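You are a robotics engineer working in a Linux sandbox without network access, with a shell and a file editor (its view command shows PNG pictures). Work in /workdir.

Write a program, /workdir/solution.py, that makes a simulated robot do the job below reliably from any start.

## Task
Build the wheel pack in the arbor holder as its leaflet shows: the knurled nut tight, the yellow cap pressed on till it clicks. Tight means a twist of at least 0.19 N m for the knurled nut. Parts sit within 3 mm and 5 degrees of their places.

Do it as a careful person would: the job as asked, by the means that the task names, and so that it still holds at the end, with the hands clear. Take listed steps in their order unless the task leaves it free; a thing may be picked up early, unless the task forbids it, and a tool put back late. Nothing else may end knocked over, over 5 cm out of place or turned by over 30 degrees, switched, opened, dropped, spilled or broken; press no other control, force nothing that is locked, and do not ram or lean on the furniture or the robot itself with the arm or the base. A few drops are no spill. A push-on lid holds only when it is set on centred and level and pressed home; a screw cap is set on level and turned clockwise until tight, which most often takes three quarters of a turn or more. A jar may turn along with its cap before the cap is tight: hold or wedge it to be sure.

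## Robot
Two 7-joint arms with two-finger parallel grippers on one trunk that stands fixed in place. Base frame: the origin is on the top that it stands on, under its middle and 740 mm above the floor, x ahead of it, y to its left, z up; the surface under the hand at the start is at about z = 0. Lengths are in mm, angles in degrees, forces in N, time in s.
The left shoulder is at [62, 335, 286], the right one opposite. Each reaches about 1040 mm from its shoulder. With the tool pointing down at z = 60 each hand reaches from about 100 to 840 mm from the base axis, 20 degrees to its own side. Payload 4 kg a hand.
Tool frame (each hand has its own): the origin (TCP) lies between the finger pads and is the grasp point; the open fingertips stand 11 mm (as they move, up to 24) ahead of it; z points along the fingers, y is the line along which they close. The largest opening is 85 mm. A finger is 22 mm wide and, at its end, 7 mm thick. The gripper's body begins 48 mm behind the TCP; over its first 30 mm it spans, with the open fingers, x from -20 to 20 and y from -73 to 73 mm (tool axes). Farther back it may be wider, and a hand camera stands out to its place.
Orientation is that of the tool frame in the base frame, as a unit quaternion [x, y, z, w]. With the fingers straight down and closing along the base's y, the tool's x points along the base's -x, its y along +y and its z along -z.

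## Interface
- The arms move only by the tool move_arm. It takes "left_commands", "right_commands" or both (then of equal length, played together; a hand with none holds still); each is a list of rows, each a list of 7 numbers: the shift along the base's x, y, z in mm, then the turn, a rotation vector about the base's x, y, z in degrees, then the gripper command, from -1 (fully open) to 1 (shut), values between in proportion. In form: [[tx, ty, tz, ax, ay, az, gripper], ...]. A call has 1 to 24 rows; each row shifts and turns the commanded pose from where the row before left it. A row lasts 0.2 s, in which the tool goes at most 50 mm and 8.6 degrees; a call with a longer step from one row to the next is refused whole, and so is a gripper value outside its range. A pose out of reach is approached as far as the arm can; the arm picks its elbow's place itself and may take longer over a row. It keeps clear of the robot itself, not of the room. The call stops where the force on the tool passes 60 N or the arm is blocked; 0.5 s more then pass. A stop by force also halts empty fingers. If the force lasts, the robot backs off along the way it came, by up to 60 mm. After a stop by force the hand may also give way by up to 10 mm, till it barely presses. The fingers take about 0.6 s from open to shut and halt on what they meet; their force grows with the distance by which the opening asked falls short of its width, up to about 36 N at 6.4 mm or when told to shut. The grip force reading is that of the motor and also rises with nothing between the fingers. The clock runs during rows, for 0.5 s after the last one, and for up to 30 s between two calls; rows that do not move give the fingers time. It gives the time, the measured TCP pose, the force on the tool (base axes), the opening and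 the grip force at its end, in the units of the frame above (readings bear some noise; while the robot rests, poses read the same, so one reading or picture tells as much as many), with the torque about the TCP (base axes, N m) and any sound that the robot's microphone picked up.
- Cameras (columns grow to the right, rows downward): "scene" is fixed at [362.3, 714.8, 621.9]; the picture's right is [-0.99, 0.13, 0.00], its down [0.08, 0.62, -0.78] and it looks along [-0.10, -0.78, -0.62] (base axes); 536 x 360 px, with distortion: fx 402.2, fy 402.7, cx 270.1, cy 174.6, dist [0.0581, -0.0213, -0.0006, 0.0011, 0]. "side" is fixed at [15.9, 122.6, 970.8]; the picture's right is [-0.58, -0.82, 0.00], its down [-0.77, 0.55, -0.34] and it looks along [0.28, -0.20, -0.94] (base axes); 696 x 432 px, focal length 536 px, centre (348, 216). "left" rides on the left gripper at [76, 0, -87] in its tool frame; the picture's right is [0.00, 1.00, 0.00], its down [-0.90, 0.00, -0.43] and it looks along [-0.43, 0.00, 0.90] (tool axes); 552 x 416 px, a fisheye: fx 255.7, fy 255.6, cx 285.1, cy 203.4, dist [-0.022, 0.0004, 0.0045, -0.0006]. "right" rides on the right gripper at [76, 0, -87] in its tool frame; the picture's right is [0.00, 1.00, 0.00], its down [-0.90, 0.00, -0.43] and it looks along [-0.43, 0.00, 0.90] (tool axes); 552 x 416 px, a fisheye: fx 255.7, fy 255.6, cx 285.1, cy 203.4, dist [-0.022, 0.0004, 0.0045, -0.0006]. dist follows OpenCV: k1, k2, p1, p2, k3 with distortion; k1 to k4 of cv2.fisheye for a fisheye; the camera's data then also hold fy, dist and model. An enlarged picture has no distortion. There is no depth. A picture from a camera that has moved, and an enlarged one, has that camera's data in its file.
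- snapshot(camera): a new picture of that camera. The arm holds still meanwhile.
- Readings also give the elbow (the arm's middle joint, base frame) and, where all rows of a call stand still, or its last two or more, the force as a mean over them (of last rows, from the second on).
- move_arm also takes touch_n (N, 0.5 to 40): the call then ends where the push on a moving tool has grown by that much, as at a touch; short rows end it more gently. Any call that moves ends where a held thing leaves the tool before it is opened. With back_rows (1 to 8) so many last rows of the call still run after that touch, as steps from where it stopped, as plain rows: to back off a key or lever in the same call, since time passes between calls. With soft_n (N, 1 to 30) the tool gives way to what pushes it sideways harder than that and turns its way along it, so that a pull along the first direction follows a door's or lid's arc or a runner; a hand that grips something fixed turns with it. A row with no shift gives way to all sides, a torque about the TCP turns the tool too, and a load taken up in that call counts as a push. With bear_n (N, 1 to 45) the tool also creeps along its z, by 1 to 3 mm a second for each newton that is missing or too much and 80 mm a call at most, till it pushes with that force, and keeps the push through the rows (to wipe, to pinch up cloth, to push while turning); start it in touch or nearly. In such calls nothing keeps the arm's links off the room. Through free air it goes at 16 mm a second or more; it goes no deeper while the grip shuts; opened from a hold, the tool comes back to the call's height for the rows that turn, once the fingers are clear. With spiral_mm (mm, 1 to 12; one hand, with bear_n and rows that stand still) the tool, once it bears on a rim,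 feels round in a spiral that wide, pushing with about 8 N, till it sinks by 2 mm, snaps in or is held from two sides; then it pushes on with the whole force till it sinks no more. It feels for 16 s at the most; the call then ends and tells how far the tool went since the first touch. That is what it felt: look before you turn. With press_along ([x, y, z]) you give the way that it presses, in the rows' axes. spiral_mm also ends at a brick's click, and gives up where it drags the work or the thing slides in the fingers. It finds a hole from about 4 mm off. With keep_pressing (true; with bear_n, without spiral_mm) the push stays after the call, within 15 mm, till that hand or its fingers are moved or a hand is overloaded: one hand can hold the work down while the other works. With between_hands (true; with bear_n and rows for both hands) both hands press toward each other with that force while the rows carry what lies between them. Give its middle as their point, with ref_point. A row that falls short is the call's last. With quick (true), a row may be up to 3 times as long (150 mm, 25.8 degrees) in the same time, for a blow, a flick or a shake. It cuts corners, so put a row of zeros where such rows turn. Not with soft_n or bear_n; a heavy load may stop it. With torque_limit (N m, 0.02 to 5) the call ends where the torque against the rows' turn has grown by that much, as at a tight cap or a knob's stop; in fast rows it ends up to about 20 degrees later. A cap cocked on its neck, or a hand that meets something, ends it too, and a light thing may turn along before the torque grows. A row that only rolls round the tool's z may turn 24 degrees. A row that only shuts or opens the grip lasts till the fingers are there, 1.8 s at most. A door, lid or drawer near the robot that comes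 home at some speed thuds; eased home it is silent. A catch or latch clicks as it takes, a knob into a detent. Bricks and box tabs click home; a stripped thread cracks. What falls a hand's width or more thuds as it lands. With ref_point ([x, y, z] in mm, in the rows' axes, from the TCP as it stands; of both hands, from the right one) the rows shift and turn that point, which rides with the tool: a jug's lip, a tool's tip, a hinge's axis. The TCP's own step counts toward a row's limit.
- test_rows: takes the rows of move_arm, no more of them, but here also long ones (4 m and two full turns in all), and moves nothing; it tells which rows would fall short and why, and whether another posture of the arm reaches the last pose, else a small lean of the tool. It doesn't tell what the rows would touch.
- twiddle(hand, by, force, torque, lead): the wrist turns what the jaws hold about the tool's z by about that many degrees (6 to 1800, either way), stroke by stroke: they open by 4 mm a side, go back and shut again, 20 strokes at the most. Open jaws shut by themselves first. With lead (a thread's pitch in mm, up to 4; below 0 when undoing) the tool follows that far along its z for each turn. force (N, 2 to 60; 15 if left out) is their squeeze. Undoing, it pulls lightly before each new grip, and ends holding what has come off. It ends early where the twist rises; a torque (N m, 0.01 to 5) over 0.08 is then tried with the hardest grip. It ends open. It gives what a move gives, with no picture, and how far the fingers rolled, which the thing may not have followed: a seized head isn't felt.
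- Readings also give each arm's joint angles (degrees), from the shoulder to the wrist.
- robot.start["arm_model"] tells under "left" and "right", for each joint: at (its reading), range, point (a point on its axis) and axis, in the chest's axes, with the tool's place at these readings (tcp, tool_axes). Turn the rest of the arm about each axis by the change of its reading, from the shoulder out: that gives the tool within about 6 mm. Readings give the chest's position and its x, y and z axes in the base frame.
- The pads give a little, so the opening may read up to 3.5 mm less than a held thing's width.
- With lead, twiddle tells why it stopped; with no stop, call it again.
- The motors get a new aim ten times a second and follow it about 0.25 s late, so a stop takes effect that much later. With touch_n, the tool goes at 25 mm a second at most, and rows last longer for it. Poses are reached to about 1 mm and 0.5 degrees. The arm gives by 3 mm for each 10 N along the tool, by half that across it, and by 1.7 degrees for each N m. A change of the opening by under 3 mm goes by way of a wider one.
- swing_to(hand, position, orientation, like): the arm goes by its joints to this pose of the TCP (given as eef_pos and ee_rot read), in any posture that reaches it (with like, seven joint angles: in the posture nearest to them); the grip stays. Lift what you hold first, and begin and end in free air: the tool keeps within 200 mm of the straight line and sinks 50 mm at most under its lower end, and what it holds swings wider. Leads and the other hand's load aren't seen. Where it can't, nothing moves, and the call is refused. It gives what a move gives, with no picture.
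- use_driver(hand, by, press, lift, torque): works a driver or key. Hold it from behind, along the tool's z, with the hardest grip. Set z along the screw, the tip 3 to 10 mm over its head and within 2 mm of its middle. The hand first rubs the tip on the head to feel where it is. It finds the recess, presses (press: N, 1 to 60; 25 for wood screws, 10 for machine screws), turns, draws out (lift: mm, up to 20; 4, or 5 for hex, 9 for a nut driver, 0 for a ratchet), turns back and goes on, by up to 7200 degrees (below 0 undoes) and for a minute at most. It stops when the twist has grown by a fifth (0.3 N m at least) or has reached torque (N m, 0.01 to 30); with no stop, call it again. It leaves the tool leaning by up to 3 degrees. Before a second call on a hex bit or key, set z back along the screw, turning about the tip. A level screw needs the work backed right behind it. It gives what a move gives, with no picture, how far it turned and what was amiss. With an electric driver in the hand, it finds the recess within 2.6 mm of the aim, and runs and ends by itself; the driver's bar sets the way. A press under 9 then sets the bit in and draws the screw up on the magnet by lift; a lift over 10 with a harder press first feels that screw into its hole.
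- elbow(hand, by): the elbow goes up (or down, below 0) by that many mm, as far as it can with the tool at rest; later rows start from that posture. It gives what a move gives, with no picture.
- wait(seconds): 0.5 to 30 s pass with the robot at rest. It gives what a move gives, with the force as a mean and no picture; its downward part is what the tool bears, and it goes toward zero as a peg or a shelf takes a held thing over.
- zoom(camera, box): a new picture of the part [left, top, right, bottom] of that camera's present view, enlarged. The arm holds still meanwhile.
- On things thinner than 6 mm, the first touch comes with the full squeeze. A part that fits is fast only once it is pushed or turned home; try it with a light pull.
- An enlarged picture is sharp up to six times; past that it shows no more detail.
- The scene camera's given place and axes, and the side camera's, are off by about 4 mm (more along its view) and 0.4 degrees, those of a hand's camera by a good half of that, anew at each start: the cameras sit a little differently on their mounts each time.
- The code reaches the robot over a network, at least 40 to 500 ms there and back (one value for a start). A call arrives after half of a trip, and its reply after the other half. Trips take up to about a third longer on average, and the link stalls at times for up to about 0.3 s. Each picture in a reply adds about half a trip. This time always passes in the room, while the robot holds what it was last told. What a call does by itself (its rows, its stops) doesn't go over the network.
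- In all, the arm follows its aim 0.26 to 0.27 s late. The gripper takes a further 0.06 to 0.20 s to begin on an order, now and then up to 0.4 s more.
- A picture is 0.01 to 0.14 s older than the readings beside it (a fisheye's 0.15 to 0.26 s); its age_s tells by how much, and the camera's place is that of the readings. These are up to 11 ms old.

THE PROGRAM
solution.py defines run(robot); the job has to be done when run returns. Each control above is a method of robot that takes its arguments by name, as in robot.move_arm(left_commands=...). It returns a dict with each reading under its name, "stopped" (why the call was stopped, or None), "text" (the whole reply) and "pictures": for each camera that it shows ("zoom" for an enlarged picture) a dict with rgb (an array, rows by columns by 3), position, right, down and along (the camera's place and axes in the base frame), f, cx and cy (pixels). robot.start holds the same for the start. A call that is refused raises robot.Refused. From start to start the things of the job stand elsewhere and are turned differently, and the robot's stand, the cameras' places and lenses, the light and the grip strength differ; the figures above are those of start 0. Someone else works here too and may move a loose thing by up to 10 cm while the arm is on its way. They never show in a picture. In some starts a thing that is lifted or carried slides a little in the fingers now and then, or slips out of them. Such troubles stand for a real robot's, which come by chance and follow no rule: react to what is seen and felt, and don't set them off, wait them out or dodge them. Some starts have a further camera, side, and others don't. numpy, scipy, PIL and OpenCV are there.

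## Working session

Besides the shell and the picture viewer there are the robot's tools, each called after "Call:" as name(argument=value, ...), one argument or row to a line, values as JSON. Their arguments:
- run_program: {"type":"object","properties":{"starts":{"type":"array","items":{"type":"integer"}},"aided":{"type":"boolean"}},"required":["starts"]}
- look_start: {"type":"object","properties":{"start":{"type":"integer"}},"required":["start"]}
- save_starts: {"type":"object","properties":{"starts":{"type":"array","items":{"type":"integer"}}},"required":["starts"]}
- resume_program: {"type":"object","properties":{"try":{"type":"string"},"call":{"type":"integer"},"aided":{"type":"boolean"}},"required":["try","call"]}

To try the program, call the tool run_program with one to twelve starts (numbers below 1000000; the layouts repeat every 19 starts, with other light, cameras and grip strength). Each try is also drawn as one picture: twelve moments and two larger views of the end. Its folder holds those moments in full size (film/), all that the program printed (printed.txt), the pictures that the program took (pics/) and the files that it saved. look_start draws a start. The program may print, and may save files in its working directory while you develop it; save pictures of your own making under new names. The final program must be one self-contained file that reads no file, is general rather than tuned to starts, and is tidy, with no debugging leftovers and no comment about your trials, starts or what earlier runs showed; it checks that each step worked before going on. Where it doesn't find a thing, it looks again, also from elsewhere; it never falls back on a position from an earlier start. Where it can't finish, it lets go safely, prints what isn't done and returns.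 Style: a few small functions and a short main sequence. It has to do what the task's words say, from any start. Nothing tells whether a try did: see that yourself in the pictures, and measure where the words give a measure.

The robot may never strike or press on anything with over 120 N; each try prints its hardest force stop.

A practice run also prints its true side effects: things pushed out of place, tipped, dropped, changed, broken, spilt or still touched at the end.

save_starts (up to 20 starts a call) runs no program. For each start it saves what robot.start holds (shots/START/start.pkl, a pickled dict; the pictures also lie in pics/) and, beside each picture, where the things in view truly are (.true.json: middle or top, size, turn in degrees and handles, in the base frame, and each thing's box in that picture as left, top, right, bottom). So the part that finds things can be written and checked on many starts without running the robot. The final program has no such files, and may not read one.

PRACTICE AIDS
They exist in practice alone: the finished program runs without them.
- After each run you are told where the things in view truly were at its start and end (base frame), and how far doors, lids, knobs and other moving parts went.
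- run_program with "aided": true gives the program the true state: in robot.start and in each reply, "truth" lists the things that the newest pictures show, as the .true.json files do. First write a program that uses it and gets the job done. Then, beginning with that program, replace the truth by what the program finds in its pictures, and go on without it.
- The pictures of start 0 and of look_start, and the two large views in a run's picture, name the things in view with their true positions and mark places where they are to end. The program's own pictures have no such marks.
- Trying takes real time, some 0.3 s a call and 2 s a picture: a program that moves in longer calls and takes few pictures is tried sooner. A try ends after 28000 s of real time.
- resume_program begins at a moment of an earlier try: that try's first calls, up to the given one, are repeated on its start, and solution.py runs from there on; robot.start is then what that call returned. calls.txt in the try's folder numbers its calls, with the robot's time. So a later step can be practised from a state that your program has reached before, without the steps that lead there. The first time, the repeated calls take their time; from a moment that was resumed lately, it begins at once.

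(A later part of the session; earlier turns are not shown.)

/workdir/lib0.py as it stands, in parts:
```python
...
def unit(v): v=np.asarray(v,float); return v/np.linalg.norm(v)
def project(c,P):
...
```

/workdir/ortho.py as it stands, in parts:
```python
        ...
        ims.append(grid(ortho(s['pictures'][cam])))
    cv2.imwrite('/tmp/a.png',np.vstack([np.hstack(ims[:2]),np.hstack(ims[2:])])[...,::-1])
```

Call:
run_program(
  starts=[30,31,32,33,34,35,36,37],
  aided=true,
)

```text
start 30: the program ran to its end; ended at 100 s after 58 calls; force stops 0; side effects: none; picture: runs/010_start30/film.png
truly, at the start (base frame, mm): wheel arbor middle [531.0, 399.0, 17.0], turned -156.0 degrees; blue spacer middle [479.0, 154.0, 16.0], turned -76.0 degrees; wide grinding wheel middle [186.0, -230.0, 30.0], turned -112.0 degrees; black spacer middle [304.0, -46.0, 18.0], turned -159.0 degrees; narrow grinding wheel middle [286.0, -195.0, 28.0], turned -112.0 degrees; red spacer middle [490.0, 22.0, 9.0], turned -133.0 degrees; cup grinding wheel middle [336.0, -285.0, 38.0], turned -112.0 degrees; brass bush middle [423.0, -70.0, 20.0], turned -44.0 degrees; knurled nut middle [416.0, 53.0, 15.0], turned -33.0 degrees; thread cap middle [422.0, -3.0, 9.0], turned 16.0 degrees; wheel carton middle [678.0, 35.0, 440.0], turned -94.0 degrees; wheel carton middle [674.0, 168.0, 440.0], turned -86.0 degrees; spacer board middle [348.0, 180.0, 13.0], turned -90.0 degrees; wheel carton middle [682.0, 300.0, 440.0], turned -90.0 degrees; wheel pack leaflet middle [628.0, -9.0, 133.0], turned -89.0 degrees; wheel board middle [273.0, -228.0, 15.0], turned -112.0 degrees
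truly, at the end (base frame, mm): wheel arbor middle [531.0, 399.0, 17.0], turned -156.0 degrees; blue spacer middle [479.0, 154.0, 16.0], turned -76.0 degrees; wide grinding wheel middle [186.0, -230.0, 30.0], turned -112.0 degrees; black spacer middle [304.0, -46.0, 18.0], turned -159.0 degrees; narrow grinding wheel middle [286.0, -195.0, 28.0], turned -112.0 degrees; red spacer middle [490.0, 22.0, 9.0], turned -133.0 degrees; cup grinding wheel middle [336.0, -285.0, 38.0], turned -112.0 degrees; brass bush middle [423.0, -70.0, 20.0], turned -44.0 degrees; knurled nut middle [416.0, 53.0, 15.0], turned -33.0 degrees; thread cap middle [422.0, -3.0, 9.0], turned 16.0 degrees; stub nozzle middle [260.0, 365.0, 24.0], turned -90.0 degrees; cone nozzle middle [260.0, 425.0, 30.0], turned -90.0 degrees; needle nozzle middle [320.0, 366.0, 37.0], turned -90.0 degrees; flare nozzle middle [320.0, 426.0, 30.0], turned -90.0 degrees; medium hose middle [380.0, 366.0, 42.0], turned -90.0 degrees; wheel board middle [273.0, -228.0, 15.0], turned -112.0 degrees
holder [360. -22.  12.]

start 31: the program ran to its end; ended at 112 s after 59 calls; force stops 0; side effects: none; picture: runs/010_start31/film.png
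truly, at the start (base frame, mm): wheel arbor middle [190.0, 137.0, 92.0], turned -145.0 degrees; blue spacer middle [353.0, 241.0, 20.0], turned -179.0 degrees; wide grinding wheel middle [220.0, -275.0, 30.0], turned -79.0 degrees; black spacer middle [413.0, 83.0, 12.0], turned 171.0 degrees; narrow grinding wheel middle [286.0, -192.0, 28.0], turned -79.0 degrees; red spacer middle [343.0, 69.0, 15.0], turned -7.0 degrees; cup grinding wheel middle [377.0, -241.0, 38.0], turned -79.0 degrees; brass bush middle [200.0, -30.0, 14.0], turned -97.0 degrees; knurled nut middle [527.0, 272.0, 8.0], turned -99.0 degrees; thread cap middle [473.0, -74.0, 9.0], turned 34.0 degrees; wheel pack leaflet middle [619.0, 20.0, 133.0], turned -93.0 degrees; wheel carton middle [674.0, 168.0, 440.0], turned -86.0 degrees; wheel carton middle [678.0, 35.0, 440.0], turned -94.0 degrees; spacer board middle [370.0, 180.0, 13.0], turned -90.0 degrees; wheel board middle [293.0, -226.0, 15.0], turned -79.0 degrees; wheel carton middle [682.0, 300.0, 440.0], turned -90.0 degrees
truly, at the end (base frame, mm): wheel arbor middle [190.0, 137.0, 92.0], turned -145.0 degrees; blue spacer middle [353.0, 241.0, 20.0], turned -179.0 degrees; wide grinding wheel middle [220.0, -275.0, 30.0], turned -79.0 degrees; black spacer middle [413.0, 83.0, 12.0], turned 171.0 degrees; narrow grinding wheel middle [286.0, -192.0, 28.0], turned -79.0 degrees; red spacer middle [343.0, 69.0, 15.0], turned -7.0 degrees; cup grinding wheel middle [377.0, -241.0, 38.0], turned -79.0 degrees; brass bush middle [200.0, -30.0, 14.0], turned -97.0 degrees; knurled nut middle [527.0, 272.0, 8.0], turned -99.0 degrees; thread cap middle [473.0, -74.0, 9.0], turned 34.0 degrees; stub nozzle middle [260.0, 365.0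, 24.0], turned -90.0 degrees; cone nozzle middle [260.0, 425.0, 30.0], turned -90.0 degrees; needle nozzle middle [320.0, 365.0, 37.0], turned -90.0 degrees; flare nozzle middle [320.0, 425.0, 30.0], turned -90.0 degrees; medium hose middle [380.0, 365.0, 42.0], turned -90.0 degrees; wheel board middle [293.0, -226.0, 15.0], turned -79.0 degrees
holder [370. -13.  12.]

start 32: the program ran to its end; ended at 134 s after 61 calls; force stops 0; side effects: none; picture: runs/010_start32/film.png
truly, at the start (base frame, mm): wheel arbor middle [545.0, 250.0, 17.0], turned 94.0 degrees; blue spacer middle [202.0, 5.0, 8.0], turned -170.0 degrees; wide grinding wheel middle [240.0, -252.0, 30.0], turned -100.0 degrees; black spacer middle [228.0, -78.0, 12.0], turned 48.0 degrees; narrow grinding wheel middle [332.0, -198.0, 28.0], turned -100.0 degrees; red spacer middle [176.0, 256.0, 21.0], turned -63.0 degrees; cup grinding wheel middle [398.0, -276.0, 38.0], turned -100.0 degrees; brass bush middle [305.0, 62.0, 19.0], turned -103.0 degrees; knurled nut middle [401.0, 55.0, 8.0], turned 12.0 degrees; thread cap middle [169.0, -111.0, 11.0], turned 93.0 degrees; wheel carton middle [628.0, 35.0, 440.0], turned -94.0 degrees; wheel carton middle [624.0, 167.0, 440.0], turned -86.0 degrees; wheel pack leaflet middle [581.0, -21.0, 133.0], turned -90.0 degrees; wheel carton middle [632.0, 300.0, 440.0], turned -90.0 degrees; wheel board middle [325.0, -232.0, 15.0], turned -100.0 degrees; spacer board middle [291.0, 207.0, 13.0], turned -97.0 degrees
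truly, at the end (base frame, mm): wheel arbor middle [545.0, 250.0, 17.0], turned 94.0 degrees; blue spacer middle [202.0, 5.0, 8.0], turned -170.0 degrees; wide grinding wheel middle [240.0, -252.0, 30.0], turned -100.0 degrees; black spacer middle [228.0, -78.0, 12.0], turned 48.0 degrees; narrow grinding wheel middle [332.0, -198.0, 28.0], turned -100.0 degrees; red spacer middle [176.0, 256.0, 21.0], turned -63.0 degrees; cup grinding wheel middle [398.0, -276.0, 38.0], turned -100.0 degrees; brass bush middle [305.0, 62.0, 19.0], turned -103.0 degrees; knurled nut middle [401.0, 55.0, 8.0], turned 12.0 degrees; thread cap middle [169.0, -111.0, 11.0], turned 93.0 degrees; stub nozzle middle [210.0, 365.0, 24.0], turned -90.0 degrees; medium hose middle [330.0, 365.0, 42.0], turned -90.0 degrees; needle nozzle middle [270.0, 365.0, 37.0], turned -90.0 degrees; flare nozzle middle [270.0, 425.0, 30.0], turned -90.0 degrees; cone nozzle middle [210.0, 425.0, 30.0], turned -90.0 degrees; long hose middle [390.0, 365.0, 51.0], turned -90.0 degrees
holder [321. -15.  12.]

start 33: the program ran to its end; ended at 114 s after 64 calls; force stops 0; side effects: none; picture: runs/010_start33/film.png
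truly, at the start (base frame, mm): wheel arbor middle [233.0, 16.0, 92.0], turned 42.0 degrees; blue spacer middle [352.0, 285.0, 15.0], turned 18.0 degrees; wide grinding wheel middle [189.0, -258.0, 30.0], turned -97.0 degrees; black spacer middle [383.0, 1.0, 12.0], turned -152.0 degrees; narrow grinding wheel middle [277.0, -198.0, 28.0], turned -97.0 degrees; red spacer middle [211.0, -73.0, 9.0], turned 117.0 degrees; cup grinding wheel middle [349.0, -272.0, 38.0], turned -97.0 degrees; brass bush middle [397.0, 69.0, 14.0], turned 49.0 degrees; knurled nut middle [142.0, -53.0, 8.0], turned 24.0 degrees; thread cap middle [319.0, -51.0, 21.0], turned -30.0 degrees; wheel carton middle [628.0, 35.0, 440.0], turned -94.0 degrees; wheel carton middle [624.0, 167.0, 440.0], turned -86.0 degrees; wheel pack leaflet middle [579.0, -10.0, 133.0], turned -90.0 degrees; wheel carton middle [632.0, 300.0, 440.0], turned -90.0 degrees; wheel board middle [273.0, -233.0, 15.0], turned -97.0 degrees
truly, at the end (base frame, mm): wheel arbor middle [233.0, 16.0, 92.0], turned 42.0 degrees; blue spacer middle [352.0, 285.0, 15.0], turned 18.0 degrees; wide grinding wheel middle [189.0, -258.0, 30.0], turned -97.0 degrees; black spacer middle [383.0, 1.0, 12.0], turned -152.0 degrees; narrow grinding wheel middle [277.0, -198.0, 28.0], turned -97.0 degrees; red spacer middle [211.0, -73.0, 9.0], turned 117.0 degrees; cup grinding wheel middle [349.0, -272.0, 38.0], turned -97.0 degrees; brass bush middle [397.0, 69.0, 14.0], turned 49.0 degrees; knurled nut middle [142.0, -53.0, 8.0], turned 24.0 degrees; thread cap middle [319.0, -51.0, 21.0], turned -30.0 degrees; stub nozzle middle [210.0, 365.0, 24.0], turned -90.0 degrees; medium hose middle [330.0, 365.0, 42.0], turned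 -90.0 degrees; needle nozzle middle [270.0, 365.0, 37.0], turned -90.0 degrees; flare nozzle middle [270.0, 425.0, 30.0], turned -90.0 degrees; cone nozzle middle [210.0, 425.0, 30.0], turned -90.0 degrees; long hose middle [390.0, 365.0, 51.0], turned -90.0 degrees
holder [307. -12.  12.]

start 34: the program ran to its end; ended at 119 s after 60 calls; force stops 0; side effects: none; picture: runs/010_start34/film.png
truly, at the start (base frame, mm): wheel arbor middle [415.0, 254.0, 104.0], turned 102.0 degrees; blue spacer middle [295.0, 271.0, 14.0], turned -34.0 degrees; wide grinding wheel middle [187.0, -243.0, 30.0], turned -93.0 degrees; black spacer middle [300.0, -1.0, 12.0], turned 56.0 degrees; narrow grinding wheel middle [271.0, -177.0, 28.0], turned -93.0 degrees; red spacer middle [428.0, 20.0, 9.0], turned 88.0 degrees; cup grinding wheel middle [347.0, -246.0, 38.0], turned -93.0 degrees; brass bush middle [417.0, 95.0, 19.0], turned -13.0 degrees; knurled nut middle [201.0, 95.0, 8.0], turned -150.0 degrees; thread cap middle [429.0, -22.0, 9.0], turned 23.0 degrees; wheel carton middle [678.0, 35.0, 440.0], turned -94.0 degrees; wheel carton middle [674.0, 168.0, 440.0], turned -86.0 degrees; wheel carton middle [682.0, 300.0, 440.0], turned -90.0 degrees; wheel pack leaflet middle [629.0, -10.0, 133.0], turned -90.0 degrees; wheel board middle [269.0, -212.0, 15.0], turned -93.0 degrees; spacer board middle [383.0, 190.0, 13.0], turned -83.0 degrees
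truly, at the end (base frame, mm): wheel arbor middle [415.0, 254.0, 104.0], turned 102.0 degrees; blue spacer middle [295.0, 271.0, 14.0], turned -34.0 degrees; wide grinding wheel middle [187.0, -243.0, 30.0], turned -93.0 degrees; black spacer middle [300.0, -1.0, 12.0], turned 56.0 degrees; narrow grinding wheel middle [271.0, -177.0, 28.0], turned -93.0 degrees; red spacer middle [428.0, 20.0, 9.0], turned 88.0 degrees; cup grinding wheel middle [347.0, -246.0, 38.0], turned -93.0 degrees; brass bush middle [417.0, 95.0, 19.0], turned -13.0 degrees; knurled nut middle [201.0, 95.0, 8.0], turned -150.0 degrees; thread cap middle [429.0, -22.0, 9.0], turned 23.0 degrees; stub nozzle middle [260.0, 365.0, 24.0], turned -90.0 degrees; cone nozzle middle [260.0, 425.0, 30.0], turned -90.0 degrees; needle nozzle middle [320.0, 365.0, 37.0], turned -90.0 degrees; flare nozzle middle [320.0, 425.0, 30.0], turned -90.0 degrees; medium hose middle [380.0, 365.0, 42.0], turned -90.0 degrees; wheel board middle [269.0, -212.0, 15.0], turned -93.0 degrees
holder [363. -11.  12.]

start 35: the program ran to its end; ended at 111 s after 58 calls; force stops 0; side effects: none; picture: runs/010_start35/film.png
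truly, at the start (base frame, mm): wheel arbor middle [307.0, 222.0, 104.0], turned 128.0 degrees; blue spacer middle [439.0, 147.0, 8.0], turned -1.0 degrees; wide grinding wheel middle [213.0, -121.0, 30.0], turned -107.0 degrees; black spacer middle [246.0, 163.0, 15.0], turned 11.0 degrees; narrow grinding wheel middle [310.0, -77.0, 28.0], turned -107.0 degrees; red spacer middle [347.0, 142.0, 21.0], turned 87.0 degrees; cup grinding wheel middle [368.0, -163.0, 38.0], turned -107.0 degrees; brass bush middle [524.0, 385.0, 14.0], turned -7.0 degrees; knurled nut middle [363.0, 41.0, 20.0], turned 87.0 degrees; thread cap middle [189.0, 158.0, 9.0], turned 30.0 degrees; wheel carton middle [678.0, 135.0, 440.0], turned -94.0 degrees; wheel carton middle [674.0, 268.0, 440.0], turned -86.0 degrees; wheel board middle [300.0, -111.0, 15.0], turned -107.0 degrees; wheel pack leaflet middle [603.0, 33.0, 133.0], turned -84.0 degrees; wheel carton middle [682.0, 400.0, 440.0], turned -90.0 degrees; spacer board middle [332.0, 285.0, 13.0], turned -84.0 degrees
truly, at the end (base frame, mm): wheel arbor middle [307.0, 222.0, 104.0], turned 128.0 degrees; blue spacer middle [439.0, 147.0, 8.0], turned -1.0 degrees; wide grinding wheel middle [213.0, -121.0, 30.0], turned -107.0 degrees; black spacer middle [246.0, 163.0, 15.0], turned 11.0 degrees; narrow grinding wheel middle [310.0, -77.0, 28.0], turned -107.0 degrees; red spacer middle [347.0, 142.0, 21.0], turned 87.0 degrees; cup grinding wheel middle [368.0, -163.0, 38.0], turned -107.0 degrees; brass bush middle [524.0, 385.0, 14.0], turned -7.0 degrees; knurled nut middle [363.0, 41.0, 20.0], turned 87.0 degrees; thread cap middle [189.0, 158.0, 9.0], turned 30.0 degrees; stub nozzle middle [260.0, 465.0,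 24.0], turned -90.0 degrees; spacer board middle [332.0, 285.0, 13.0], turned -84.0 degrees; needle nozzle middle [320.0, 465.0, 37.0], turned -90.0 degrees; medium hose middle [380.0, 465.0, 42.0], turned -90.0 degrees; cone nozzle middle [260.0, 525.0, 30.0], turned -90.0 degrees
holder [377.  93.  12.]

start 36: the program ran to its end; ended at 129 s after 61 calls; force stops 0; side effects: none; picture: runs/010_start36/film.png
truly, at the start (base frame, mm): wheel arbor middle [469.0, 102.0, 92.0], turned 128.0 degrees; blue spacer middle [274.0, 255.0, 20.0], turned -80.0 degrees; wide grinding wheel middle [292.0, -187.0, 30.0], turned -84.0 degrees; black spacer middle [362.0, 139.0, 24.0], turned -33.0 degrees; narrow grinding wheel middle [364.0, -108.0, 28.0], turned -84.0 degrees; red spacer middle [264.0, 383.0, 9.0], turned 4.0 degrees; cup grinding wheel middle [451.0, -164.0, 38.0], turned -84.0 degrees; brass bush middle [345.0, 328.0, 26.0], turned 179.0 degrees; knurled nut middle [240.0, 26.0, 8.0], turned -101.0 degrees; thread cap middle [199.0, -151.0, 9.0], turned -157.0 degrees; wheel carton middle [678.0, 135.0, 440.0], turned -94.0 degrees; wheel carton middle [674.0, 267.0, 440.0], turned -86.0 degrees; wheel board middle [368.0, -143.0, 15.0], turned -84.0 degrees; wheel pack leaflet middle [629.0, 90.0, 133.0], turned -90.0 degrees; wheel carton middle [682.0, 400.0, 440.0], turned -90.0 degrees; spacer board middle [382.0, 273.0, 13.0], turned -91.0 degrees
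truly, at the end (base frame, mm): wheel arbor middle [469.0, 102.0, 92.0], turned 128.0 degrees; blue spacer middle [274.0, 255.0, 20.0], turned -80.0 degrees; wide grinding wheel middle [292.0, -187.0, 30.0], turned -84.0 degrees; black spacer middle [362.0, 139.0, 24.0], turned -33.0 degrees; narrow grinding wheel middle [364.0, -108.0, 28.0], turned -84.0 degrees; red spacer middle [264.0, 383.0, 9.0], turned 4.0 degrees; cup grinding wheel middle [451.0, -164.0, 38.0], turned -84.0 degrees; brass bush middle [345.0, 328.0, 26.0], turned 179.0 degrees; knurled nut middle [240.0, 26.0, 8.0], turned -101.0 degrees; thread cap middle [199.0, -151.0, 9.0], turned -157.0 degrees; stub nozzle middle [260.0, 465.0, 24.0], turned -90.0 degrees; needle nozzle middle [320.0, 465.0, 37.0], turned -90.0 degrees; medium hose middle [380.0, 465.0, 42.0], turned -90.0 degrees; cone nozzle middle [260.0, 525.0, 30.0], turned -90.0 degrees
holder [372.  86.  12.]

start 37: the program ran to its end; ended at 109 s after 59 calls; force stops 0; side effects: none; picture: runs/010_start37/film.png
truly, at the start (base frame, mm): wheel arbor middle [532.0, 261.0, 92.0], turned 178.0 degrees; blue spacer middle [214.0, 0.0, 8.0], turned -120.0 degrees; wide grinding wheel middle [303.0, -250.0, 30.0], turned -88.0 degrees; black spacer middle [507.0, 131.0, 19.0], turned 14.0 degrees; narrow grinding wheel middle [380.0, -177.0, 28.0], turned -88.0 degrees; red spacer middle [260.0, 302.0, 9.0], turned -23.0 degrees; cup grinding wheel middle [462.0, -239.0, 38.0], turned -88.0 degrees; brass bush middle [203.0, 75.0, 14.0], turned 28.0 degrees; knurled nut middle [329.0, -72.0, 17.0], turned 139.0 degrees; thread cap middle [201.0, -273.0, 9.0], turned -170.0 degrees; wheel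 carton middle [678.0, 35.0, 440.0], turned -94.0 degrees; wheel carton middle [674.0, 168.0, 440.0], turned -86.0 degrees; spacer board middle [370.0, 180.0, 13.0], turned -90.0 degrees; wheel board middle [381.0, -212.0, 15.0], turned -88.0 degrees; wheel pack leaflet middle [629.0, -10.0, 133.0], turned -90.0 degrees; wheel carton middle [682.0, 300.0, 440.0], turned -90.0 degrees
truly, at the end (base frame, mm): wheel arbor middle [532.0, 261.0, 92.0], turned 178.0 degrees; blue spacer middle [214.0, 0.0, 8.0], turned -120.0 degrees; wide grinding wheel middle [303.0, -250.0, 30.0], turned -88.0 degrees; black spacer middle [507.0, 131.0, 19.0], turned 14.0 degrees; narrow grinding wheel middle [380.0, -177.0, 28.0], turned -88.0 degrees; red spacer middle [260.0, 302.0, 9.0], turned -23.0 degrees; cup grinding wheel middle [462.0, -239.0, 38.0], turned -88.0 degrees; brass bush middle [203.0, 75.0, 14.0], turned 28.0 degrees; knurled nut middle [329.0, -72.0, 17.0], turned 139.0 degrees; thread cap middle [201.0, -273.0, 9.0], turned -170.0 degrees; stub nozzle middle [260.0, 365.0, 24.0], turned -90.0 degrees; cone nozzle middle [260.0, 425.0, 30.0], turned -90.0 degrees; needle nozzle middle [320.0, 365.0, 37.0], turned -90.0 degrees; flare nozzle middle [320.0, 425.0, 30.0], turned -90.0 degrees; medium hose middle [380.0, 365.0, 42.0], turned -90.0 degrees; short hose middle [380.0, 425.0, 34.0], turned -90.0 degrees
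holder [371. -15.  12.]
```

```bash
cd /workdir; mkdir -p data; for f in runs/00[89]_*/log.pkl runs/010_*/log.pkl; do n=$(echo $f | sed 's/.*start\([0-9]*\).*/\1/'); cp $f data/$n.pkl; done; ls data; df -h /workdir | tail -1
```

```text
19.pkl
20.pkl
21.pkl
22.pkl
23.pkl
24.pkl
25.pkl
26.pkl
27.pkl
28.pkl
29.pkl
30.pkl
31.pkl
32.pkl
33.pkl
34.pkl
35.pkl
36.pkl
37.pkl
/dev/vda        252G  3.0G   79G   4% /
```

```bash
cd /workdir; cat > rect.py <<'E'
from lib0 import *
import json
def load(f):
    c={k:(np.array(v) if isinstance(v,list) else v) for k,v in json.load(open(f+'.json')).items()}
    c['rgb']=cv2.imread(f+'.png')[...,::-1].copy(); return c
def rect(c,o,e1,e2,h,v,res,step=10,gamma=0.7):
    H,V=np.meshgrid(np.arange(*h,res),np.arange(*v,res))
    P=np.array(o)+H[...,None]*np.array(e1)+V[...,None]*np.array(e2)
    u=project(c,P).astype(np.float32); im=cv2.remap(c['rgb'],u[...,0],u[...,1],cv2.INTER_CUBIC)
    im=(255*(im/255.)**gamma).astype(np.uint8)
    for x in range(int(np.ceil(h[0]/step))*step,int(h[1]),step):
        k=int(round((x-h[0])/res)); im[::5,k]=(255,0,0); cv2.putText(im,str(x),(k+1,10),0,0.35,(255,255,0))
    for x in range(int(np.ceil(v[0]/step))*step,int(v[1]),step):
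        k=int(round((x-v[0])/res)); im[k,::5]=(255,0,0); cv2.putText(im,str(x),(0,k-1),0,0.35,(255,255,0))
    return im
def put(ims,cols,f='/tmp/a.png'):
    h=max(i.shape[0] for i in ims);w=max(i.shape[1] for i in ims);rows=(len(ims)+cols-1)//cols
    W=np.zeros((rows*h,cols*w,3),np.uint8)
    for j,i in enumerate(ims): W[j//cols*h:j//cols*h+i.shape[0],j%cols*w:j%cols*w+i.shape[1]]=i
    cv2.imwrite(f,W[...,::-1])
E
python3 - <<'E'
from rect import *
d='runs/003_start0/pics/'
o=[287,123,24.5];e1=unit([0,1,-0.017]);e2=[1,0,0]
a=rect(load(d+'004_zoom'),o,e1,e2,(-10,70),(-30,30),0.1,5)
b=rect(load(d+'005_zoom'),o,e1,e2,(120,200),(-30,30),0.1,5)
h=load(d+'016_zoom')
c=rect(h,[320,40,12],[0,1,0],[1,0,0],(-60,60),(-48,48),0.15,10)
e=rect(h,[320,40,50],[0,1,0],[1,0,0],(-40,40),(-32,32),0.1,5,0.45)
put([a,b,c,e],2)
E
```

```text
(no output)
```

View /tmp/a.png

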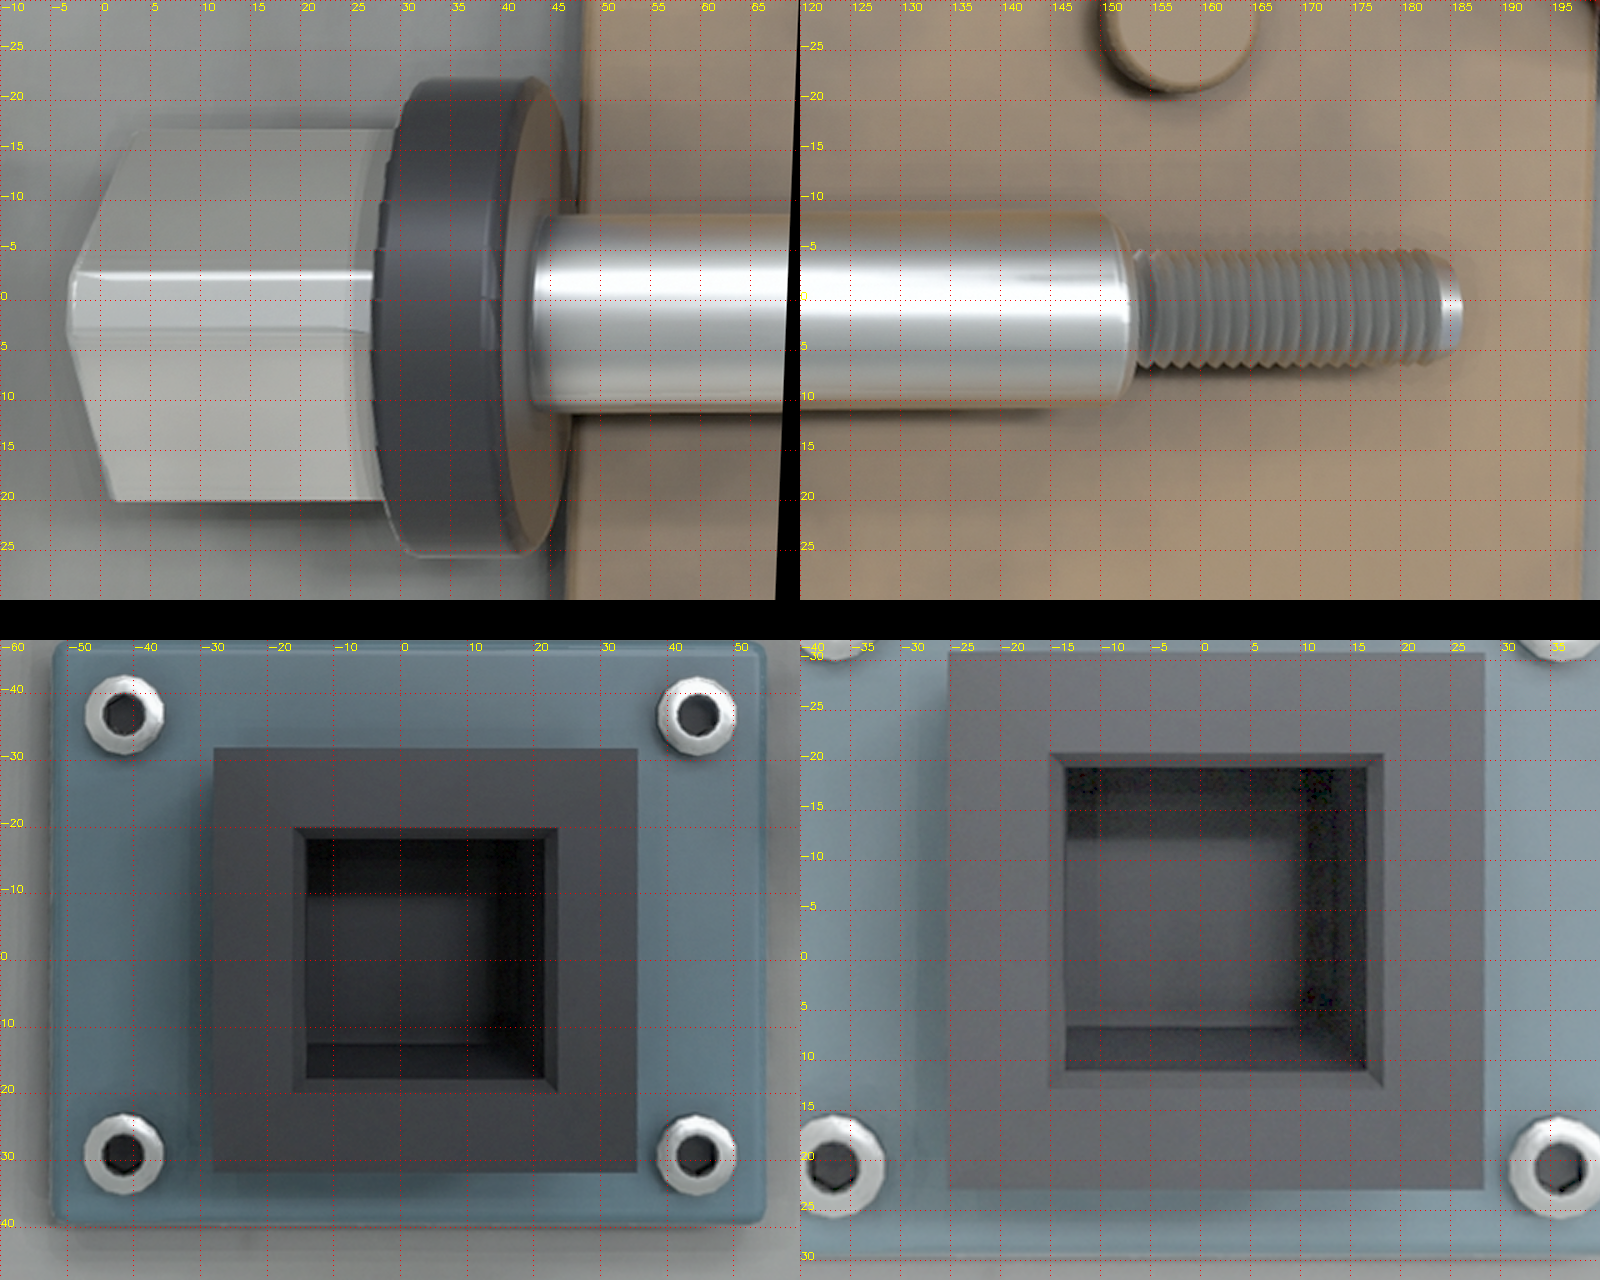

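```bash
cd /workdir
python3 - <<'E'
from rect import *
def pics(n,tag):
    log,th=pickle.load(open(f'data/{n}.pkl','rb'));return [l[3]['rgb'] for l in log if l[0]==tag]
ims=[]
for n,t,k in((32,'thread cap',3),(21,'thread cap',2),(33,'thread cap',1)):
    ims+=[cv2.resize(i[126:426,126:426],(300,300)) for i in pics(n,t)[:k]]
for n,t,k in((25,'wheel arbor',1),(26,'wheel arbor',1),(30,'wheel arbor',1),(32,'wheel arbor',1),(27,'wheel arbor',1),(23,'wheel arbor',1),(29,'holder',1),(34,'holder',1),(30,'holder',1),(35,'holder',1),(22,'brass bush',1),(30,'blue spacer',1)):
    ims+=[cv2.resize(i,(300,300),interpolation=cv2.INTER_AREA) for i in pics(n,t)[:k]]
put(ims,6)
E
```

```text
(no output)
```

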